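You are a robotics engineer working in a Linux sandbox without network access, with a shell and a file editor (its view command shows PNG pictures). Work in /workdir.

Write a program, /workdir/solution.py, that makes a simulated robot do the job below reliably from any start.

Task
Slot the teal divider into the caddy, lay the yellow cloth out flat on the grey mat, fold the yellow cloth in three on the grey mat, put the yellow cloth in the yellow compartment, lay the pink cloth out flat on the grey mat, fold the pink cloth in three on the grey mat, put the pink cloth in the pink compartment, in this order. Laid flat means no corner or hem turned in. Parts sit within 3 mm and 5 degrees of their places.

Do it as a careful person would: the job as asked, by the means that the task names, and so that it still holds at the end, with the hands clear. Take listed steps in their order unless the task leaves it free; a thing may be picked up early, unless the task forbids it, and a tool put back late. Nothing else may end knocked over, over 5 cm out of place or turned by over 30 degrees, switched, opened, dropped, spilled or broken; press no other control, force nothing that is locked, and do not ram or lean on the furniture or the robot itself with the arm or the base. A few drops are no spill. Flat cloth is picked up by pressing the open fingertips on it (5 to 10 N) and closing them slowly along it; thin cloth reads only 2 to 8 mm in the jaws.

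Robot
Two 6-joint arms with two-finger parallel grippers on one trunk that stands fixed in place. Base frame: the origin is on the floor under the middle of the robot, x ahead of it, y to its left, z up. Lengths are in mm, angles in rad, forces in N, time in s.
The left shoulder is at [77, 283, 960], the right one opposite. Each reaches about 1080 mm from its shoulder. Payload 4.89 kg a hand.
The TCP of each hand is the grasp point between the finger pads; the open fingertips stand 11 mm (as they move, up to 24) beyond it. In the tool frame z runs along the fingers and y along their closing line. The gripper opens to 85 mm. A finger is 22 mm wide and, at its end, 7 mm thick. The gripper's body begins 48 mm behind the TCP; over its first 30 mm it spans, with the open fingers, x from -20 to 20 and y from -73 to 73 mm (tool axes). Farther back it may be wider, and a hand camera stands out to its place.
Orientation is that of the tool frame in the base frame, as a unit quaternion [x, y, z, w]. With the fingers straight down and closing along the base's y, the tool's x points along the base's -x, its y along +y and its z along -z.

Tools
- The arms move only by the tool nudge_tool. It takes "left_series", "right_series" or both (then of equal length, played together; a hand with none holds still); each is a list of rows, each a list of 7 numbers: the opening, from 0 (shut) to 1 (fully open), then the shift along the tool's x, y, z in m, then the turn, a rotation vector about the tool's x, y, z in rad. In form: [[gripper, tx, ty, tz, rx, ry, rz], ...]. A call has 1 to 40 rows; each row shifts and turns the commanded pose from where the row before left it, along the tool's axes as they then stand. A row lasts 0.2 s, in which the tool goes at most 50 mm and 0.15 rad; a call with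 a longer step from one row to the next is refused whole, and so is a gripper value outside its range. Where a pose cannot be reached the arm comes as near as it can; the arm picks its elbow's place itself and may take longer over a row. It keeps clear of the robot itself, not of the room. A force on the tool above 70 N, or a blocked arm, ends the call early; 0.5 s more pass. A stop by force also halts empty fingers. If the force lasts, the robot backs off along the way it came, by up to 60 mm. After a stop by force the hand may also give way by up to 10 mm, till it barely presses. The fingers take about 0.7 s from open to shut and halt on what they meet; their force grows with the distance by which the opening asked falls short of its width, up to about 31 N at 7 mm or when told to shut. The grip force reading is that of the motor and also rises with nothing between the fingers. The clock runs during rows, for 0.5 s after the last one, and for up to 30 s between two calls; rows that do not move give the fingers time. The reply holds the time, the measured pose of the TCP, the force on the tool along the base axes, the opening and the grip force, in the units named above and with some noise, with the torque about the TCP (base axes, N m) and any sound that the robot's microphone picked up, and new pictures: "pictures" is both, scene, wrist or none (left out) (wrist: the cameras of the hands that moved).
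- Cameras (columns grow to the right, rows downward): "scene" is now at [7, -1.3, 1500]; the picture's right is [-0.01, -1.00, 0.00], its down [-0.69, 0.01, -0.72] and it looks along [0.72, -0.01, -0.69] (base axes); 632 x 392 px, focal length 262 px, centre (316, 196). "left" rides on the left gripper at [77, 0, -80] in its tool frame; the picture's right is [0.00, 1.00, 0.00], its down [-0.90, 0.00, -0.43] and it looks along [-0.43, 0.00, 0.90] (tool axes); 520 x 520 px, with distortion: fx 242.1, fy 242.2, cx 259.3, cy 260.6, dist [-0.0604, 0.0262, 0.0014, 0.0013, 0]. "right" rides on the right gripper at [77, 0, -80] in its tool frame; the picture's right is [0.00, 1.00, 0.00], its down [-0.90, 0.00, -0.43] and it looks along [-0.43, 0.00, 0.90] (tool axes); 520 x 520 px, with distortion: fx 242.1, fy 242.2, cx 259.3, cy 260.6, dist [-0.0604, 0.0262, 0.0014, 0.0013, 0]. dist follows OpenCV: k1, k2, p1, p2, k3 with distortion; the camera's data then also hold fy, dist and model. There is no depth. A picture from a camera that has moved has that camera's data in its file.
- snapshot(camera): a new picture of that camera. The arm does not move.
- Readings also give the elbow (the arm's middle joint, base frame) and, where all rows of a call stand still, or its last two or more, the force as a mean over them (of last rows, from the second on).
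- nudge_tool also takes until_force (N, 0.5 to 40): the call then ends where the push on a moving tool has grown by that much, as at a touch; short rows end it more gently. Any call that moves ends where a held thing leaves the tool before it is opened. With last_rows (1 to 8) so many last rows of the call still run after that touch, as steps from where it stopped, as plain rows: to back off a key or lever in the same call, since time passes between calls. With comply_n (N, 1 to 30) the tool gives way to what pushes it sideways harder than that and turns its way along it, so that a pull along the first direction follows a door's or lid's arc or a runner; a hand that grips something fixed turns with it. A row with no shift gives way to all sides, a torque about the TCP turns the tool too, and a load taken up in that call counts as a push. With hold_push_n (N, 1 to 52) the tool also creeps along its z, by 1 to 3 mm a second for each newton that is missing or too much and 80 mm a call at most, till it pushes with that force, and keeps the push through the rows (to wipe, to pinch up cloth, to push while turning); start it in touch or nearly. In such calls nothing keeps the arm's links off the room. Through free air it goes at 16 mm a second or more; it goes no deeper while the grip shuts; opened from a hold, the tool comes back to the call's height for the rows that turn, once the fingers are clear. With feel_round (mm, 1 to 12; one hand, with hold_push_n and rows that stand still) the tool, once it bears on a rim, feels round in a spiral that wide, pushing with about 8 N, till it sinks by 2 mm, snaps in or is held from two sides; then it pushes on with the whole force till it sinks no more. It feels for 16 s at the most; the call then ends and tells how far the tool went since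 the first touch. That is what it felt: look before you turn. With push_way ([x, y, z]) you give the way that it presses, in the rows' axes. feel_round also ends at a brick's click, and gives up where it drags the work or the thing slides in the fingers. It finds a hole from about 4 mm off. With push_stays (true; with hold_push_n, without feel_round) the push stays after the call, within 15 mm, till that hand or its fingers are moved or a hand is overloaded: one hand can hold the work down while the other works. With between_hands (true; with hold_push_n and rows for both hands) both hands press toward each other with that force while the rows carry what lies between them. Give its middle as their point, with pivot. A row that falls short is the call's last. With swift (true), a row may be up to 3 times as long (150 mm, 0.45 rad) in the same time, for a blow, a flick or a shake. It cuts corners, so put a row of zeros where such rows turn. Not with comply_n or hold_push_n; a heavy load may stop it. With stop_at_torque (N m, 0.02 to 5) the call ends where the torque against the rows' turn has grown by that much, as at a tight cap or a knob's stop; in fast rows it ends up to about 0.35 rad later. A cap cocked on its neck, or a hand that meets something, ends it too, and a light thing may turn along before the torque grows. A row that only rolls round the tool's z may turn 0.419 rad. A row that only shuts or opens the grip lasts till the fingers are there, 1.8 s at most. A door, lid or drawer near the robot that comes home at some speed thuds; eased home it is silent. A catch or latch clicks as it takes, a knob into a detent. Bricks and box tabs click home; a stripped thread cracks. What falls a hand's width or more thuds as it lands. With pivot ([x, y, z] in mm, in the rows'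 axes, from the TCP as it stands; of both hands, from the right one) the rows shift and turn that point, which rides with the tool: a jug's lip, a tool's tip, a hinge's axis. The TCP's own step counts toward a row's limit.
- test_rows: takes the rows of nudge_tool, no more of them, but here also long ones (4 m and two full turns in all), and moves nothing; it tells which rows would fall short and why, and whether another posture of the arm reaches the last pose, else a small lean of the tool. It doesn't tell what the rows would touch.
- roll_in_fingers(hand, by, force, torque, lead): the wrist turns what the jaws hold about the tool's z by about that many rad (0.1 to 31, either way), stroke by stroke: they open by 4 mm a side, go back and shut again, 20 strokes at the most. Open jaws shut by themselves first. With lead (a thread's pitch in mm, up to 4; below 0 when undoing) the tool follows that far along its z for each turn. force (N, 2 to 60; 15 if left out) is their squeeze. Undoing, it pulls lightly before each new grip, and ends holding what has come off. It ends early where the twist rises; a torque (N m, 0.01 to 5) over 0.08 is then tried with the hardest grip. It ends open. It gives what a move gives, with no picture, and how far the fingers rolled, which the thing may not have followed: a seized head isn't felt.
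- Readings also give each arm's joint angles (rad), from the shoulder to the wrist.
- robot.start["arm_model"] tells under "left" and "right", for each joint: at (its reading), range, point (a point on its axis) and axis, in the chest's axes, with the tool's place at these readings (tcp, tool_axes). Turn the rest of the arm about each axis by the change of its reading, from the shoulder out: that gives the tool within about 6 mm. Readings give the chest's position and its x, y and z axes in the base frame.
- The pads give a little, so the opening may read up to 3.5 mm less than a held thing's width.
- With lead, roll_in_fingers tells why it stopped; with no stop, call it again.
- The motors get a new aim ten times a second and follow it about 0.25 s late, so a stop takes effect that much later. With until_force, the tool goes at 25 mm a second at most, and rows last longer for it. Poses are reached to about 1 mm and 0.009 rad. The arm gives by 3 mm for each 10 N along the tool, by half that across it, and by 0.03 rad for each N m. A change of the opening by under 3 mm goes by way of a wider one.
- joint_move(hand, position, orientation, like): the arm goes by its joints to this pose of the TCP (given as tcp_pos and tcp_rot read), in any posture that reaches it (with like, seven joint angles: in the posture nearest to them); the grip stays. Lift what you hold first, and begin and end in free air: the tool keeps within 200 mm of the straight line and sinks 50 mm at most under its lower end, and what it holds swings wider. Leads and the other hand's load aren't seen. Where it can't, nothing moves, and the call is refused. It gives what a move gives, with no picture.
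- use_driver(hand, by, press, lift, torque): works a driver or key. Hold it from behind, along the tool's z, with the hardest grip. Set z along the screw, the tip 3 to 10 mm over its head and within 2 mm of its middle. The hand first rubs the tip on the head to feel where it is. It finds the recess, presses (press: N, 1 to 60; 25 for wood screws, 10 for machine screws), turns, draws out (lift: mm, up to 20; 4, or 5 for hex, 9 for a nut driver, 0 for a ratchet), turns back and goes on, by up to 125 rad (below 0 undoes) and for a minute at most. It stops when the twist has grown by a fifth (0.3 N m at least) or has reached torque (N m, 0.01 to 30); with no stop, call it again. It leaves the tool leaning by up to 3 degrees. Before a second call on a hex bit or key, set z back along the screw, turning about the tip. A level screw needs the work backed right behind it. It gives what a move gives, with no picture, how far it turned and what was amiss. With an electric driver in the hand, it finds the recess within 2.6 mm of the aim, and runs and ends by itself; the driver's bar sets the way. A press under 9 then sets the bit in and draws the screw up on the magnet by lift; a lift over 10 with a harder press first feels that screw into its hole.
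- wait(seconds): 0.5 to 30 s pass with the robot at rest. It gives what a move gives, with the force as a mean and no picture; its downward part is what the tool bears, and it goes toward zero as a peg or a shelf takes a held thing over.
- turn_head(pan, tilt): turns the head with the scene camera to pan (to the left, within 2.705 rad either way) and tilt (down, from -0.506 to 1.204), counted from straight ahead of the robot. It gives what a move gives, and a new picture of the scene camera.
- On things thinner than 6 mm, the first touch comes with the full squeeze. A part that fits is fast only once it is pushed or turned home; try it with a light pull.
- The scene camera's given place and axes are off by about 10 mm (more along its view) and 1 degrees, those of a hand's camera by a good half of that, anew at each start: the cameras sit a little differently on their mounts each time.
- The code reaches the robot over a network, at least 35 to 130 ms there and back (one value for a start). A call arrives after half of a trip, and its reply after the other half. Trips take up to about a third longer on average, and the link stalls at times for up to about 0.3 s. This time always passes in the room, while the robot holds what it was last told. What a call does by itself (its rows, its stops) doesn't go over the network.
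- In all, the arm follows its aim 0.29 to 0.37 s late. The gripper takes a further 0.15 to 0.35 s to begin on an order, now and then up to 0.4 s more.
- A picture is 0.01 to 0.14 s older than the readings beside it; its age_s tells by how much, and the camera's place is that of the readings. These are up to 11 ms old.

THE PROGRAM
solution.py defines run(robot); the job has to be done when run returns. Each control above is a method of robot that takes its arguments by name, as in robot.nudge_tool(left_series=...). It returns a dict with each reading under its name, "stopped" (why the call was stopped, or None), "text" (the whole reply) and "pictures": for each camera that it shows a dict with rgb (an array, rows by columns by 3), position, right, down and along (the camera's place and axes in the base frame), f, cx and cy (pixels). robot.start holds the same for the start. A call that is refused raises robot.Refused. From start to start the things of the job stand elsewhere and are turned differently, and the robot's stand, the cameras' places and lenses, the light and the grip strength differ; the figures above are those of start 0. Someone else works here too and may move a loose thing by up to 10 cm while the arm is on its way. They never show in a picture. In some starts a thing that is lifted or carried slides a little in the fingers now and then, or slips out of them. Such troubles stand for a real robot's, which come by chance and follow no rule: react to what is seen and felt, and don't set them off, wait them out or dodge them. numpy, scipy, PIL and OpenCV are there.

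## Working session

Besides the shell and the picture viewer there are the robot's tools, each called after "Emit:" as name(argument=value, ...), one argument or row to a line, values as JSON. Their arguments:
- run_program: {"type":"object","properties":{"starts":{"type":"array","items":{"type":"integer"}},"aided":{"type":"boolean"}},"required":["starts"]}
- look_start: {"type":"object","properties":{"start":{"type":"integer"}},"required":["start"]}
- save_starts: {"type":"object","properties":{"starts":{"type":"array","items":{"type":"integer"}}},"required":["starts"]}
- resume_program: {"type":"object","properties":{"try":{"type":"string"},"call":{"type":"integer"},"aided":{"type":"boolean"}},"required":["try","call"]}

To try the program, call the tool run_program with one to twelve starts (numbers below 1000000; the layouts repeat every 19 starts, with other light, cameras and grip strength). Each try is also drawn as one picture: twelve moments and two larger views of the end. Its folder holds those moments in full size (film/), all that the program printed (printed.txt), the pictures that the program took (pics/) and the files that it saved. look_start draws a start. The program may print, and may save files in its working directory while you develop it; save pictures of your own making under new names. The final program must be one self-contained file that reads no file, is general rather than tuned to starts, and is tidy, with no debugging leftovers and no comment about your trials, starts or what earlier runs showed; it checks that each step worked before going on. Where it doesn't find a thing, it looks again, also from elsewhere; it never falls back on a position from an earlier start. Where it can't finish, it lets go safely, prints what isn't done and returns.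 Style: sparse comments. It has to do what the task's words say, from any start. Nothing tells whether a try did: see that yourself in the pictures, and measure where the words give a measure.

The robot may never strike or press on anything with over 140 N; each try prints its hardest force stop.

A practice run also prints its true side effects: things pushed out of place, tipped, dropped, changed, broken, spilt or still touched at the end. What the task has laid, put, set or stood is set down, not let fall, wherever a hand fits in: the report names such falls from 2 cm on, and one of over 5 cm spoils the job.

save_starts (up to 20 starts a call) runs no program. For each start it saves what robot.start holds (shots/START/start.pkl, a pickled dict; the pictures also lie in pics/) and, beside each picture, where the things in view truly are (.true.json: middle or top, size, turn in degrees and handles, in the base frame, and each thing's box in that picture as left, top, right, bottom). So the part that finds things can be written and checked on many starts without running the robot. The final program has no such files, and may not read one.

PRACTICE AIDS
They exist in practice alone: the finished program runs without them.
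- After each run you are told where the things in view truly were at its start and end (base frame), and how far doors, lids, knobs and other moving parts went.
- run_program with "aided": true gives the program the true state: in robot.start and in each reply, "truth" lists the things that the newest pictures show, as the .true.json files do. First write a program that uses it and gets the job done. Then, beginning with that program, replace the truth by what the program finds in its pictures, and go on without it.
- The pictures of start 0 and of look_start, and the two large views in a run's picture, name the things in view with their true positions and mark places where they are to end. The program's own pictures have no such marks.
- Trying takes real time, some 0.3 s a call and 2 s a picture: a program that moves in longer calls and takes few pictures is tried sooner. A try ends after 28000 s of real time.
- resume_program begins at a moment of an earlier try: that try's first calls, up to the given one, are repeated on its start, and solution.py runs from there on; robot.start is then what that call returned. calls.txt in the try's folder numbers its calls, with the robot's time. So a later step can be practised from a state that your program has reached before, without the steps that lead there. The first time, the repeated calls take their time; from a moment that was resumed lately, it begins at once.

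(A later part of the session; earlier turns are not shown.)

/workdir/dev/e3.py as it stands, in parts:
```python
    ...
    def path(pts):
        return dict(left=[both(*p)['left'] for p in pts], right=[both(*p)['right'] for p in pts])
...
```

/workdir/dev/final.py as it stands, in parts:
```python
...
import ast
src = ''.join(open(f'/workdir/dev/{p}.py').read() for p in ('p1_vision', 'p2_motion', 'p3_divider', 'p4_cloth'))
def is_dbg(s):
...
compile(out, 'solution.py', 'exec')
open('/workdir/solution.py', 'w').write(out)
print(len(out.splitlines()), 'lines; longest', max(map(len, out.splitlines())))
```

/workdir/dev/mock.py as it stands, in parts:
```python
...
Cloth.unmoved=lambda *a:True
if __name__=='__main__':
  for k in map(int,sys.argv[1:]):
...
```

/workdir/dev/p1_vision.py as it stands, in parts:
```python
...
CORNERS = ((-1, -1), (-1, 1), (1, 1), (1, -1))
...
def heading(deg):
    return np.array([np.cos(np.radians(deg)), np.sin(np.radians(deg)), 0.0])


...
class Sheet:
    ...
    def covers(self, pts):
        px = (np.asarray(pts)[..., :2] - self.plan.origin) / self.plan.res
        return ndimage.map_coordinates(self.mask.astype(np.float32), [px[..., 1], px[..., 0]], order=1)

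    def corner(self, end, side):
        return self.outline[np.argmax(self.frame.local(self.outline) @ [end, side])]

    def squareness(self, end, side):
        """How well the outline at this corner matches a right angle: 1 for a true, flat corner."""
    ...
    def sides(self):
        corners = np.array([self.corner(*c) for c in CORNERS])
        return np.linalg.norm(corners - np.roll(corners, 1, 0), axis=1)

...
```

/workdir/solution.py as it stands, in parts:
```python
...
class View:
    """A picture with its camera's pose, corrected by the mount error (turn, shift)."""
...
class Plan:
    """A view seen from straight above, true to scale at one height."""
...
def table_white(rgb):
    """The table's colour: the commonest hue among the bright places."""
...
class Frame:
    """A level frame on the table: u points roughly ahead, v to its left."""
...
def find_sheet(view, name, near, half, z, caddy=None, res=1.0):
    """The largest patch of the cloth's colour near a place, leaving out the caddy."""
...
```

```bash
cd /workdir; cat runs/041_start*/printed.txt; cat runs/041_start1007/pics/$(ls runs/041_start1007/pics | grep right.json | tail -1); echo; cat dev/cam.py | head -30
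cat > dev/verify.py <<'EOF'
# stages of each try, from its saved pictures: the last flat look, the folded look and the caddy
import sys,glob,json,os,re
sys.path.insert(0,'/workdir')
exec(open('/workdir/solution.py').read())
from PIL import Image
MATS=[(760,-25),(660,-75),(760,-125),(710,25),(610,-75),(660,25),(660,-25),(710,-25),(610,-75),(710,-25),(660,25),(660,25),(710,75),(660,-25),(710,-75),(660,75),(610,-75),(760,25),(660,-75)]
def load(f):
    d=json.load(open(f)); d['rgb']=np.array(Image.open(f[:-4]+'png').convert('RGB')); return d
def top(view,c,z,txt,half=190):
    p=Plan(view,c,half,z); im=np.ascontiguousarray(np.clip(p.rgb*215,0,255).astype(np.uint8).transpose(1,0,2)[::-1,::-1,::-1])
    for i,t in enumerate(txt.split('\n')): cv2.putText(im,t,(4,16+17*i),0,0.55,(0,0,0),2 if 0 else 1,cv2.LINE_AA)
    return im
def stages(d):
    s=int(d.split('start')[-1]); m=np.array([*MATS[s%19],742.]); caddy=Frame(m+[5,-325,3],0)
    fs=sorted(glob.glob(d+'/pics/*_right.json'),key=lambda f:int(os.path.basename(f).split('_')[0]))
    white=None; looks={'yellow':[],'pink':[]}; last=None
    for f in fs[1:]:
        pic=load(f); v=View(pic); n=int(os.path.basename(f).split('_')[0])
        if white is None: white=table_white(Plan(v,m,220,742,3.0).rgb)
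        v=View(pic,white=white); h=v.pos[2]-742
        if 360<h<385 and v.pos[1]>m[1]-120:
            for name in looks:
                sh=find_sheet(v,name,m,230,743,caddy)
                if sh is not None and np.linalg.norm(sh.middle-m)<130: looks[name].append((n,v,sh))
        if v.pos[1]<m[1]-250 and h>250: last=(n,v)
    return s,m,caddy,looks,last
if __name__=='__main__':
    rows=[]
    ds=sorted(glob.glob(f'/workdir/runs/{sys.argv[1]}_start*'),key=lambda d:int(d.split('start')[-1]))
    if len(sys.argv)>2: ds=[d for d in ds if d.split('start')[-1] in sys.argv[2:]]
    for d in ds:
        s,m,caddy,looks,last=stages(d); row=[]; txt=f'{s}:'
        for name,L in looks.items():
            kinds=''.join('F' if sh.size[0]<125 and sh.size[1]>235 else 'o' if np.sqrt(sh.area)>248 else '.' for _,_,sh in L)
            k=kinds.rfind('oF'); txt+=f' {name} {kinds}'
            for n,v,sh in (L[k],L[k+1]):
                row.append(top(v,m,743,f'{s} #{n} {sh.size.round().astype(int)}'))
            txt+=f' flat {np.sqrt(L[k][2].area):.0f} folded {L[k+1][2].area/L[k+1][2].size[1]:.0f} |'
        row.append(top(last[1],caddy.centre,750,f'{s} #{last[0]}')); rows.append(np.hstack(row)); print(txt)
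    for i in range(0,len(rows),4): cv2.imwrite(f'/workdir/v/check{i//4}.png',np.vstack(rows[i:i+4]))
EOF
python3 dev/verify.py 041
```

```text
{"position": [743.9, -347.9, 1043.2], "right": [-0.0019, 1.0, -0.0001], "down": [0.9744, 0.0019, 0.2251], "along": [0.2251, 0.0003, -0.9744], "f": 242.1, "cx": 259.3, "cy": 260.6, "fy": 242.2, "dist": [-0.0604, 0.0262, 0.0014, 0.0013, 0], "model": "radial", "age_s": 0.05}
import json, numpy as np, cv2
from PIL import Image
def load(path):
    p=json.load(open(path.replace('.png','.json'))); p['rgb']=np.array(Image.open(path).convert('RGB'))
    for k in ('position','right','down','along'): p[k]=np.array(p[k],float)
    return p
def project(p,X):
    X=np.asarray(X,float); d=X-p['position']
    z=d@p['along']; x=d@p['right']/z; y=d@p['down']/z
    k1,k2,p1,p2,k3=p.get('dist',[0]*5)
    r2=x*x+y*y; s=1+r2*(k1+r2*(k2+r2*k3))
    xd=x*s+2*p1*x*y+p2*(r2+2*x*x); yd=y*s+p1*(r2+2*y*y)+2*p2*x*y
    return np.stack([p['f']*xd+p['cx'],p.get('fy',p['f'])*yd+p['cy']],-1)
def ortho(p,x0,x1,y0,y1,z,res=1.0):
    xs=np.arange(x1,x0,-res); ys=np.arange(y1,y0,-res)
    X,Y=np.meshgrid(xs,ys,indexing='ij')
    uv=project(p,np.stack([X,Y,np.full_like(X,z)],-1)).astype(np.float32)
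    return cv2.remap(p['rgb'],uv[...,0],uv[...,1],cv2.INTER_CUBIC)
def rays(p,uv):
    uv=np.asarray(uv,float).reshape(-1,1,2)
    K=np.array([[p['f'],0,p['cx']],[0,p.get('fy',p['f']),p['cy']],[0,0,1]])
    n=cv2.undistortPoints(uv,K,np.array(p.get('dist',[0]*5),float)).reshape(-1,2)
    d=n[:,:1]*p['right']+n[:,1:]*p['down']+p['along']
    return d/np.linalg.norm(d,axis=1,keepdims=True)
def tri(obs):
    A=0;b=0
    for p,uv in obs:
        d=rays(p,uv)[0]; M=np.eye(3)-np.outer(d,d); A=A+M; b=b+M@p['position']
    return np.linalg.solve(A,b)
def plane(p,uv,z):
1007: yellow ooo flat 259 folded 241 | pink oo flat 259 folded 239 |
1008: yellow .........F...ooF flat 249 folded 87 | pink ..oF flat 250 folded 85 |
1009: yellow .....ooo flat 249 folded 227 | pink .oo flat 251 folded 235 |
1010: yellow ..o flat 255 folded 220 | pink ooo flat 257 folded 234 |
1011: yellow ........ooF flat 253 folded 88 | pink .ooF...ooF flat 252 folded 87 |
1012: yellow ooooF flat 257 folded 85 | pink oooF flat 258 folded 85 |
1013: yellow .oooF flat 253 folded 86 | pink .ooF flat 251 folded 86 |
1014: yellow .oF flat 254 folded 86 | pink .oo flat 254 folded 227 |
1019: yellow o flat 258 folded 246 | pink .o flat 258 folded 226 |
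1021: yellow .......ooF flat 255 folded 83 | pink oooF flat 256 folded 82 |
1022: yellow .oo flat 252 folded 232 | pink .oo flat 252 folded 218 |
1024: yellow .oo flat 251 folded 207 | pink .o flat 251 folded 210 |
```

```bash
cd /workdir; sed -i 's/if 360<h<385 and v.pos\[1\]>m\[1\]-120:/if 335<h<420 and v.pos[1]>m[1]-120 and n>60:/' dev/verify.py; python3 dev/verify.py 041
```

```text
1007: yellow ooooF flat 259 folded 86 | pink oooF flat 259 folded 82 |
1008: yellow .........F...ooF flat 249 folded 87 | pink ..oF flat 250 folded 85 |
1009: yellow .....oooF flat 249 folded 85 | pink .ooF flat 251 folded 86 |
1010: yellow ..oF flat 255 folded 86 | pink oooF flat 257 folded 88 |
1011: yellow ........ooF flat 253 folded 88 | pink .ooF...ooF flat 252 folded 87 |
1012: yellow ooooF flat 257 folded 85 | pink oooF flat 258 folded 85 |
1013: yellow .oooF flat 253 folded 86 | pink .ooF flat 251 folded 86 |
1014: yellow .oF flat 254 folded 86 | pink .ooF flat 254 folded 89 |
1019: yellow ooF flat 258 folded 89 | pink .ooF flat 258 folded 88 |
1021: yellow .......ooF flat 255 folded 83 | pink oooF flat 256 folded 82 |
1022: yellow .ooF flat 252 folded 88 | pink .ooF flat 252 folded 86 |
1024: yellow ...oooF flat 251 folded 88 | pink .ooF flat 251 folded 86 |
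```

View /workdir/v/check0.png

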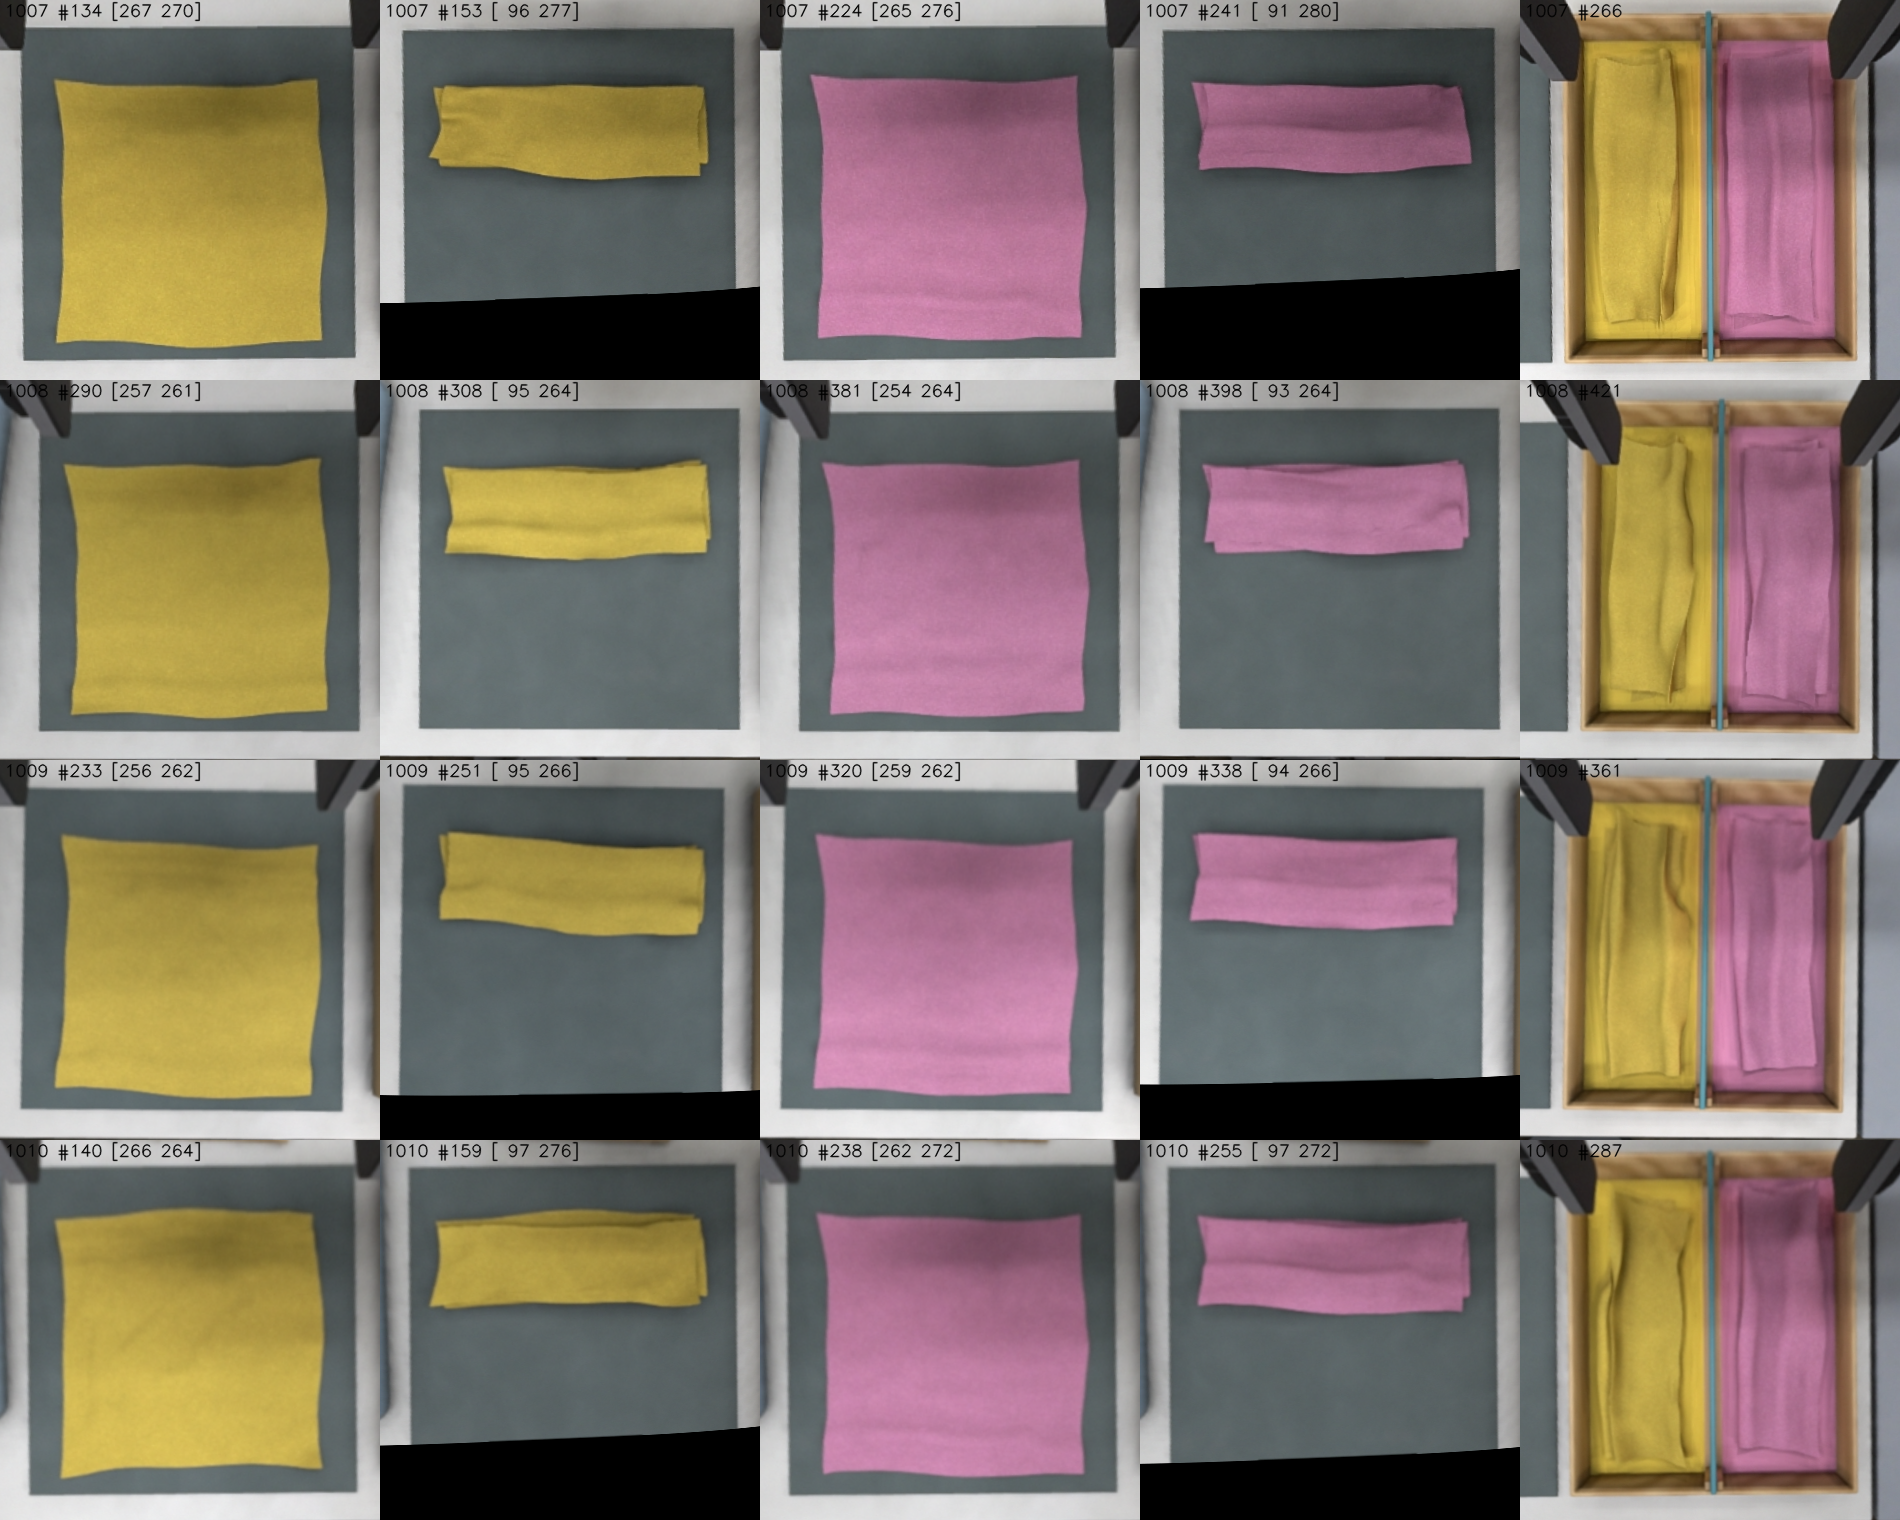

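View /workdir/v/check1.png

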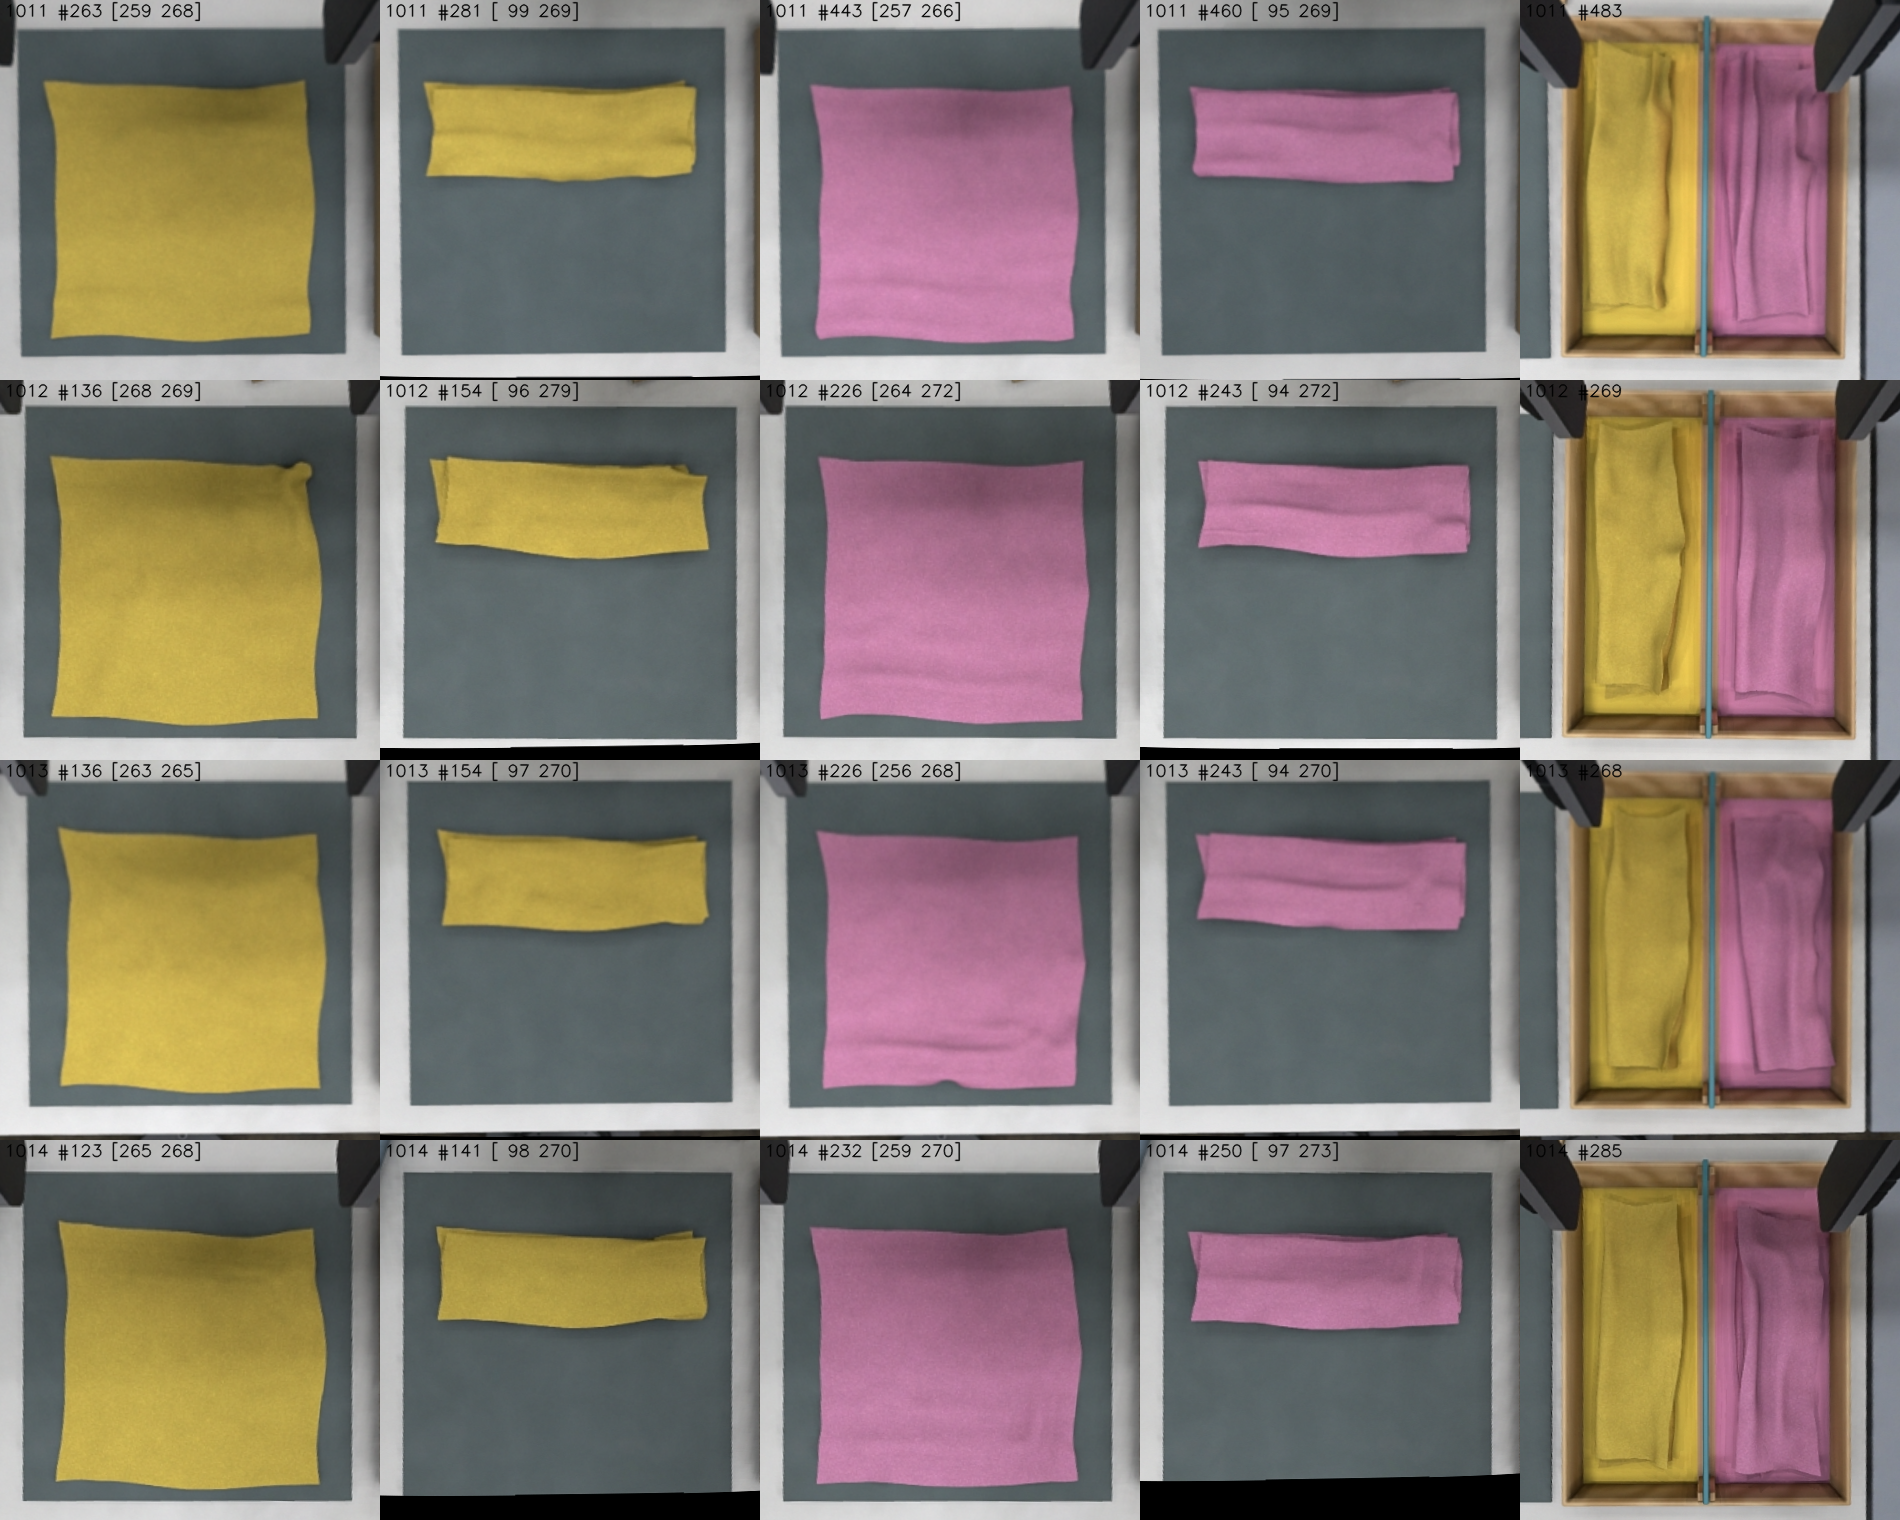

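View /workdir/v/check2.png

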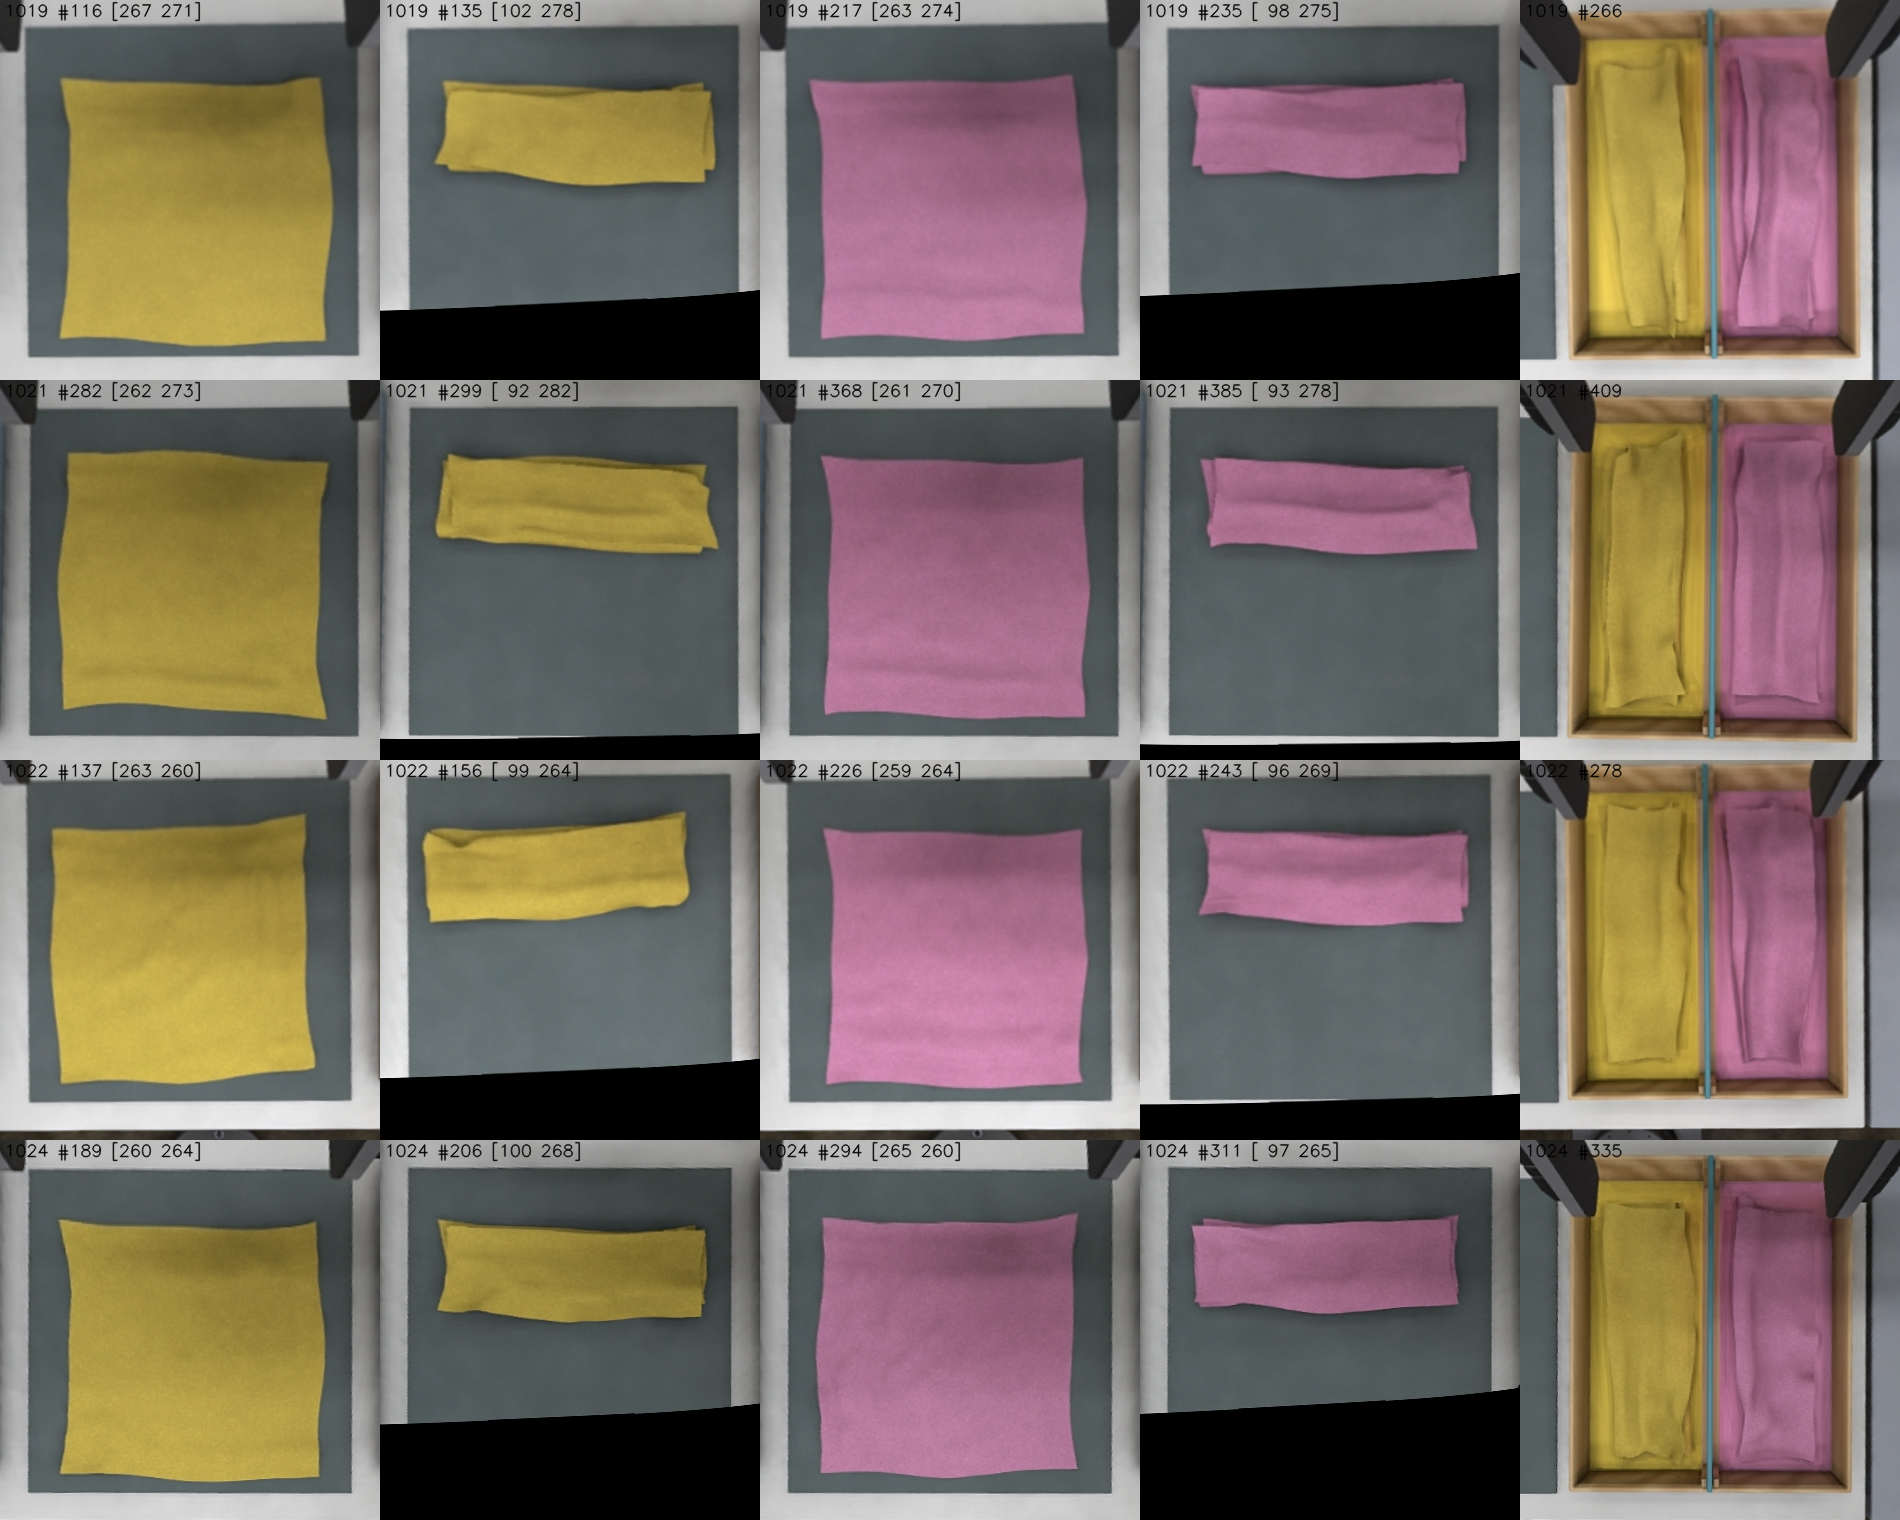

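```bash
cd /workdir; cat > dev/t_knob.py <<'EOF'
import sys; sys.argv=sys.argv[:1]
src=open('/workdir/dev/verify.py').read(); exec(src[:src.index("if __name__")])
import pickle
ims=[];rows=[]
for d in sorted(glob.glob('/workdir/runs/041_start*')):
    s,m,caddy,looks,last=stages(d)
    for name,L in looks.items():
        kinds=''.join('F' if sh.size[0]<125 and sh.size[1]>235 else 'o' if np.sqrt(sh.area)>248 else '.' for _,_,sh in L)
        n,v,sh=L[kinds.rfind('oF')]
        def ang(c,r): 
            ring=np.array([heading(deg) for deg in range(0,360,3)]); return 360*sh.covers(sh.corner(*c)+r*ring).mean()
        print(s,name,'a14',[round(ang(c,14)) for c in CORNERS],'a6',[round(ang(c,6)) for c in CORNERS],'a8',[round(ang(c,8)) for c in CORNERS],'sq',[round(sh.squareness(*c),2) for c in CORNERS],sh.sides().round())
        if (s,name) in ((1012,'yellow'),(1011,'pink'),(1022,'yellow'),(1010,'yellow')):
            row=[]
            for c in CORNERS:
                p=Plan(v,sh.corner(*c),40,743,0.25); row.append(np.clip(p.rgb*215,0,255).astype(np.uint8).transpose(1,0,2)[::-1,::-1,::-1])
            rows.append(np.hstack(row))
cv2.imwrite('/workdir/v/a.png',np.vstack(rows))
EOF
python3 dev/t_knob.py
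```

```text
1007 yellow a14 [102, 94, 90, 107] a6 [119, 109, 109, 122] a8 [119, 97, 104, 120] sq [np.float64(0.96), np.float64(0.94), np.float64(0.91), np.float64(0.94)] [258. 262. 259. 258.]
1007 pink a14 [102, 95, 90, 94] a6 [129, 119, 112, 109] a8 [112, 104, 102, 104] sq [np.float64(0.96), np.float64(0.97), np.float64(0.89), np.float64(0.97)] [258. 261. 258. 264.]
1008 yellow a14 [106, 90, 87, 102] a6 [119, 101, 110, 123] a8 [117, 90, 97, 112] sq [np.float64(0.95), np.float64(0.95), np.float64(0.91), np.float64(0.95)] [248. 252. 246. 251.]
1008 pink a14 [111, 95, 86, 98] a6 [129, 109, 109, 119] a8 [119, 98, 97, 112] sq [np.float64(0.93), np.float64(0.96), np.float64(0.89), np.float64(0.97)] [247. 251. 247. 252.]
1009 yellow a14 [110, 94, 90, 95] a6 [129, 119, 109, 119] a8 [119, 105, 104, 98] sq [np.float64(0.93), np.float64(0.95), np.float64(0.91), np.float64(0.97)] [246. 252. 247. 251.]
1009 pink a14 [98, 98, 85, 94] a6 [109, 110, 109, 119] a8 [104, 105, 97, 112] sq [np.float64(0.96), np.float64(0.97), np.float64(0.9), np.float64(0.96)] [248. 255. 250. 253.]
1010 yellow a14 [94, 86, 102, 115] a6 [110, 109, 131, 129] a8 [105, 97, 112, 119] sq [np.float64(0.94), np.float64(0.92), np.float64(0.97), np.float64(0.86)] [250. 257. 253. 252.]
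1010 pink a14 [102, 94, 86, 95] a6 [119, 119, 109, 123] a8 [112, 104, 97, 112] sq [np.float64(0.97), np.float64(0.96), np.float64(0.89), np.float64(0.96)] [256. 257. 256. 261.]
1011 yellow a14 [112, 90, 90, 100] a6 [131, 109, 109, 110] a8 [127, 104, 97, 108] sq [np.float64(0.92), np.float64(0.95), np.float64(0.9), np.float64(0.97)] [248. 255. 253. 255.]
1011 pink a14 [107, 102, 90, 102] a6 [125, 131, 109, 119] a8 [113, 120, 97, 105] sq [np.float64(0.96), np.float64(0.95), np.float64(0.91), np.float64(0.95)] [250. 253. 250. 255.]
1012 yellow a14 [102, 90, 90, 98] a6 [119, 109, 110, 139] a8 [112, 104, 105, 127] sq [np.float64(0.98), np.float64(0.95), np.float64(0.92), np.float64(0.94)] [250. 262. 256. 256.]
1012 pink a14 [102, 98, 90, 95] a6 [109, 119, 109, 109] a8 [104, 112, 104, 104] sq [np.float64(0.97), np.float64(0.94), np.float64(0.91), np.float64(0.96)] [255. 260. 258. 261.]
1013 yellow a14 [98, 94, 86, 106] a6 [119, 119, 109, 121] a8 [112, 105, 97, 112] sq [np.float64(0.98), np.float64(0.94), np.float64(0.88), np.float64(0.94)] [250. 255. 253. 252.]
1013 pink a14 [110, 94, 85, 95] a6 [125, 119, 109, 110] a8 [119, 112, 98, 104] sq [np.float64(0.92), np.float64(0.96), np.float64(0.88), np.float64(0.97)] [246. 250. 253. 257.]
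1014 yellow a14 [95, 90, 90, 106] a6 [109, 109, 119, 119] a8 [104, 104, 97, 112] sq [np.float64(0.97), np.float64(0.94), np.float64(0.91), np.float64(0.95)] [251. 259. 255. 251.]
1014 pink a14 [98, 95, 90, 102] a6 [109, 109, 101, 119] a8 [111, 97, 97, 115] sq [np.float64(0.97), np.float64(0.97), np.float64(0.92), np.float64(0.94)] [251. 257. 254. 252.]
1019 yellow a14 [102, 94, 94, 106] a6 [119, 110, 109, 129] a8 [112, 105, 104, 127] sq [np.float64(0.97), np.float64(0.93), np.float64(0.94), np.float64(0.94)] [257. 261. 256. 255.]
1019 pink a14 [102, 94, 90, 102] a6 [119, 109, 119, 129] a8 [104, 97, 104, 112] sq [np.float64(0.96), np.float64(0.96), np.float64(0.91), np.float64(0.95)] [255. 259. 255. 259.]
1021 yellow a14 [85, 95, 107, 102] a6 [109, 109, 119, 123] a8 [98, 98, 112, 112] sq [np.float64(0.89), np.float64(0.96), np.float64(0.93), np.float64(0.96)] [254. 260. 252. 254.]
1021 pink a14 [102, 95, 90, 98] a6 [119, 109, 119, 119] a8 [112, 104, 107, 112] sq [np.float64(0.96), np.float64(0.97), np.float64(0.89), np.float64(0.96)] [255. 257. 255. 258.]
1022 yellow a14 [111, 102, 106, 99] a6 [140, 131, 129, 121] a8 [121, 112, 119, 112] sq [np.float64(0.94), np.float64(0.96), np.float64(0.95), np.float64(0.94)] [250. 250. 251. 248.]
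1022 pink a14 [98, 90, 86, 94] a6 [112, 109, 109, 131] a8 [105, 98, 98, 120] sq [np.float64(0.94), np.float64(0.94), np.float64(0.9), np.float64(0.96)] [249. 254. 252. 253.]
1024 yellow a14 [103, 90, 82, 98] a6 [109, 109, 109, 129] a8 [110, 104, 104, 119] sq [np.float64(0.95), np.float64(0.95), np.float64(0.88), np.float64(0.97)] [249. 255. 250. 254.]
1024 pink a14 [94, 94, 102, 90] a6 [109, 100, 109, 119] a8 [104, 97, 104, 97] sq [np.float64(0.95), np.float64(0.97), np.float64(0.96), np.float64(0.89)] [251. 254. 251. 251.]
```

View /workdir/v/a.png

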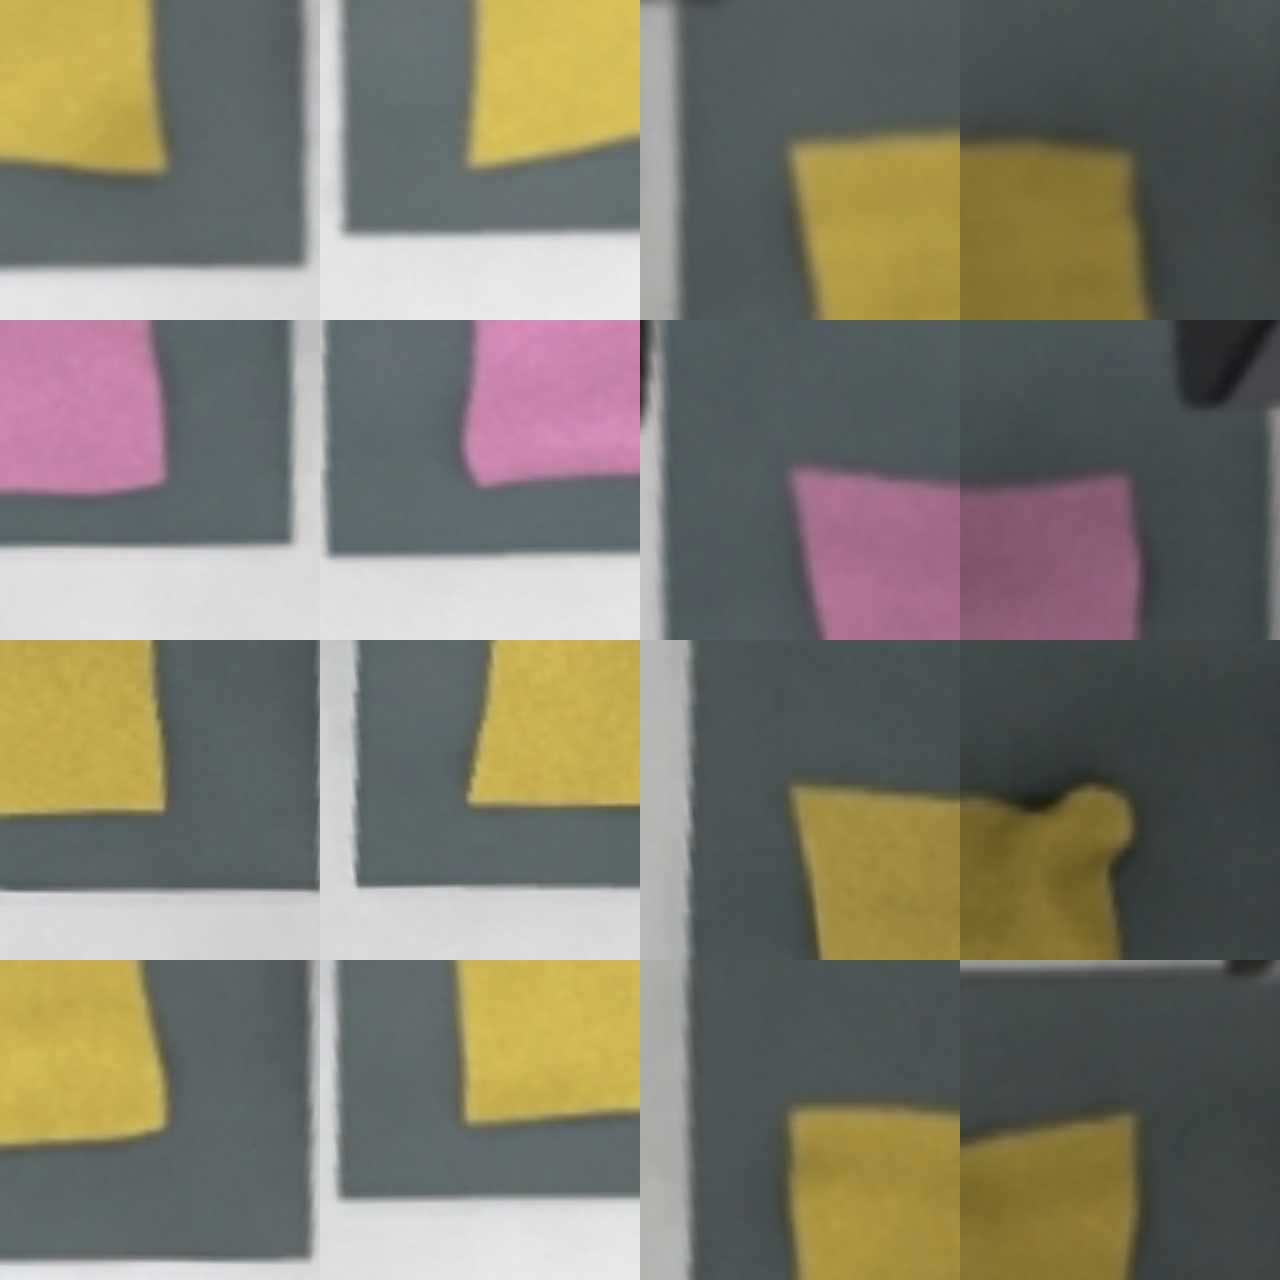

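```bash
cd /workdir; cat > dev/t_dent.py <<'EOF'
import sys; runs=sys.argv[1:]; sys.argv=sys.argv[:1]
src=open('/workdir/dev/verify.py').read(); exec(src[:src.index("if __name__")])
def dent(sh,r):
    outside=ndimage.distance_transform_edt(~sh.mask)
    return outside[ndimage.distance_transform_edt(outside<=r)>r].max()
tiles=[]
for run in runs:
  for d in sorted(glob.glob(f'/workdir/runs/{run}_start*')):
    s,m,caddy,looks,last=stages(d)
    for name,L in looks.items():
        kinds=''.join('F' if sh.size[0]<125 and sh.size[1]>235 else 'o' if np.sqrt(sh.area)>248 else '.' for _,_,sh in L)
        out=[]
        for i,(n,v,sh) in enumerate(L):
            if kinds[i]=='o':
                out.append(f"{dent(sh,30):.1f}/{dent(sh,50):.1f}"+('*' if kinds[i+1:i+2]=='F' else ''))
                if (s,name)==(1012,'yellow') or (kinds[i+1:i+2]=='F' and dent(sh,50)>2.1): tiles.append(top(v,m,743,f'{run} {s} #{n} {dent(sh,30):.1f} {dent(sh,50):.1f}'))
        print(run,s,name,*out,flush=True)
while len(tiles)%5: tiles.append(tiles[0]*0)
cv2.imwrite('/workdir/v/a.png',np.vstack([np.hstack(tiles[i:i+5]) for i in range(0,len(tiles),5)]))
EOF
python3 dev/t_dent.py 041 037 035
```

```text
041 1007 yellow 1.0/2.0 1.0/1.0 1.0/1.0 1.0/2.0*
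041 1007 pink 3.0/4.0 1.0/1.0 1.0/1.0*
041 1008 yellow 1.0/1.0 1.0/1.0*
041 1008 pink 1.0/1.0*
041 1009 yellow 1.0/1.0 1.0/1.0 1.0/1.0*
041 1009 pink 1.0/1.0 1.0/1.0*
041 1010 yellow 1.0/1.0*
041 1010 pink 4.2/5.7 1.0/1.0 1.0/1.0*
041 1011 yellow 1.0/1.0 1.0/1.0*
041 1011 pink 1.0/1.0 1.0/1.0* 1.0/1.0 1.0/1.0*
041 1012 yellow 1.0/1.4 5.0/5.7 2.0/2.2 2.0/2.0*
041 1012 pink 1.0/1.4 1.0/1.0 1.0/1.0*
041 1013 yellow 1.0/1.0 1.0/1.0 1.0/1.0*
041 1013 pink 1.0/2.0 2.8/4.0*
041 1014 yellow 1.0/1.0*
041 1014 pink 2.2/4.0 1.0/1.0*
041 1019 yellow 2.0/2.8 1.0/1.0*
041 1019 pink 1.0/1.0 1.0/1.0*
041 1021 yellow 1.0/1.0 1.0/1.0*
041 1021 pink 2.0/3.0 1.0/1.0 1.0/1.0*
041 1022 yellow 1.0/1.4 1.0/1.0*
041 1022 pink 1.0/1.0 1.0/1.0*
041 1024 yellow 2.0/2.0 1.0/1.0 2.0/2.0*
041 1024 pink 1.0/2.0 1.0/1.0*
037 114 yellow 1.0/2.0 1.0/1.0 1.0/1.0*
037 114 pink 1.0/2.0 1.0/1.0*
037 12 yellow 1.0/1.0 1.0/1.0*
037 12 pink 1.0/1.0*
037 128 yellow 1.4/2.0 1.0/1.0 1.0/1.0 1.0/1.0*
037 128 pink 1.0/1.0*
037 129 yellow 1.0/1.0 1.0/2.0 1.0/1.0*
037 129 pink 2.0/2.0 1.0/1.0*
037 131 yellow 2.0/2.0*
037 131 pink 1.0/1.0 1.0/1.0*
037 135 yellow 3.0/4.0 1.0/1.0 1.0/1.0 1.0/1.0*
037 135 pink 2.0/2.0 1.0/1.0 1.0/1.0*
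037 146 yellow 1.0/1.0 1.0/1.0 1.0/1.0 1.0/1.0 1.0/1.0*
037 146 pink 1.0/2.0 1.0/1.0 1.0/1.0*
037 154 yellow 2.0/2.2 1.0/2.0 1.0/1.0 1.0/1.0*
037 154 pink 1.0/1.0 1.0/1.0*
037 162 yellow 1.0/1.0* 1.0/1.0 1.0/1.0 1.4/1.4*
037 162 pink 2.0/2.0 1.0/1.0*
037 173 yellow 1.0/1.0 1.0/1.0 1.0/1.0*
037 173 pink 1.0/1.0 1.0/1.0*
037 188 yellow 2.0/2.0 1.0/1.0*
037 188 pink 2.2/3.6 1.0/1.0 1.0/1.0*
037 192 yellow 2.8/3.2 1.0/1.0 1.0/1.0 1.0/1.0 1.0/1.0*
037 192 pink 1.0/1.0 1.0/1.0*
035 133 yellow
035 133 pink 1.0/1.0 1.0/1.0 1.0/1.0
035 136 yellow
035 136 pink 1.0/1.0
035 140 yellow
035 140 pink 1.0/2.0 1.0/1.0
035 145 yellow
035 145 pink 1.0/1.0 1.0/1.4
035 148 yellow
035 148 pink 1.0/1.0 1.0/1.0 1.0/1.0
035 150 yellow
035 150 pink 1.0/1.0 1.0/1.0
035 152 yellow
035 152 pink 1.0/1.0
035 155 yellow
035 155 pink 1.0/1.0 1.0/1.0 1.0/1.0
035 159 yellow
035 159 pink 1.0/1.0 1.0/1.0 1.0/1.0
035 164 yellow
035 164 pink 1.0/1.0 1.0/1.0
035 169 yellow
035 169 pink 1.0/1.0 1.0/1.0
035 183 yellow
035 183 pink 1.0/1.0 1.0/1.0
```

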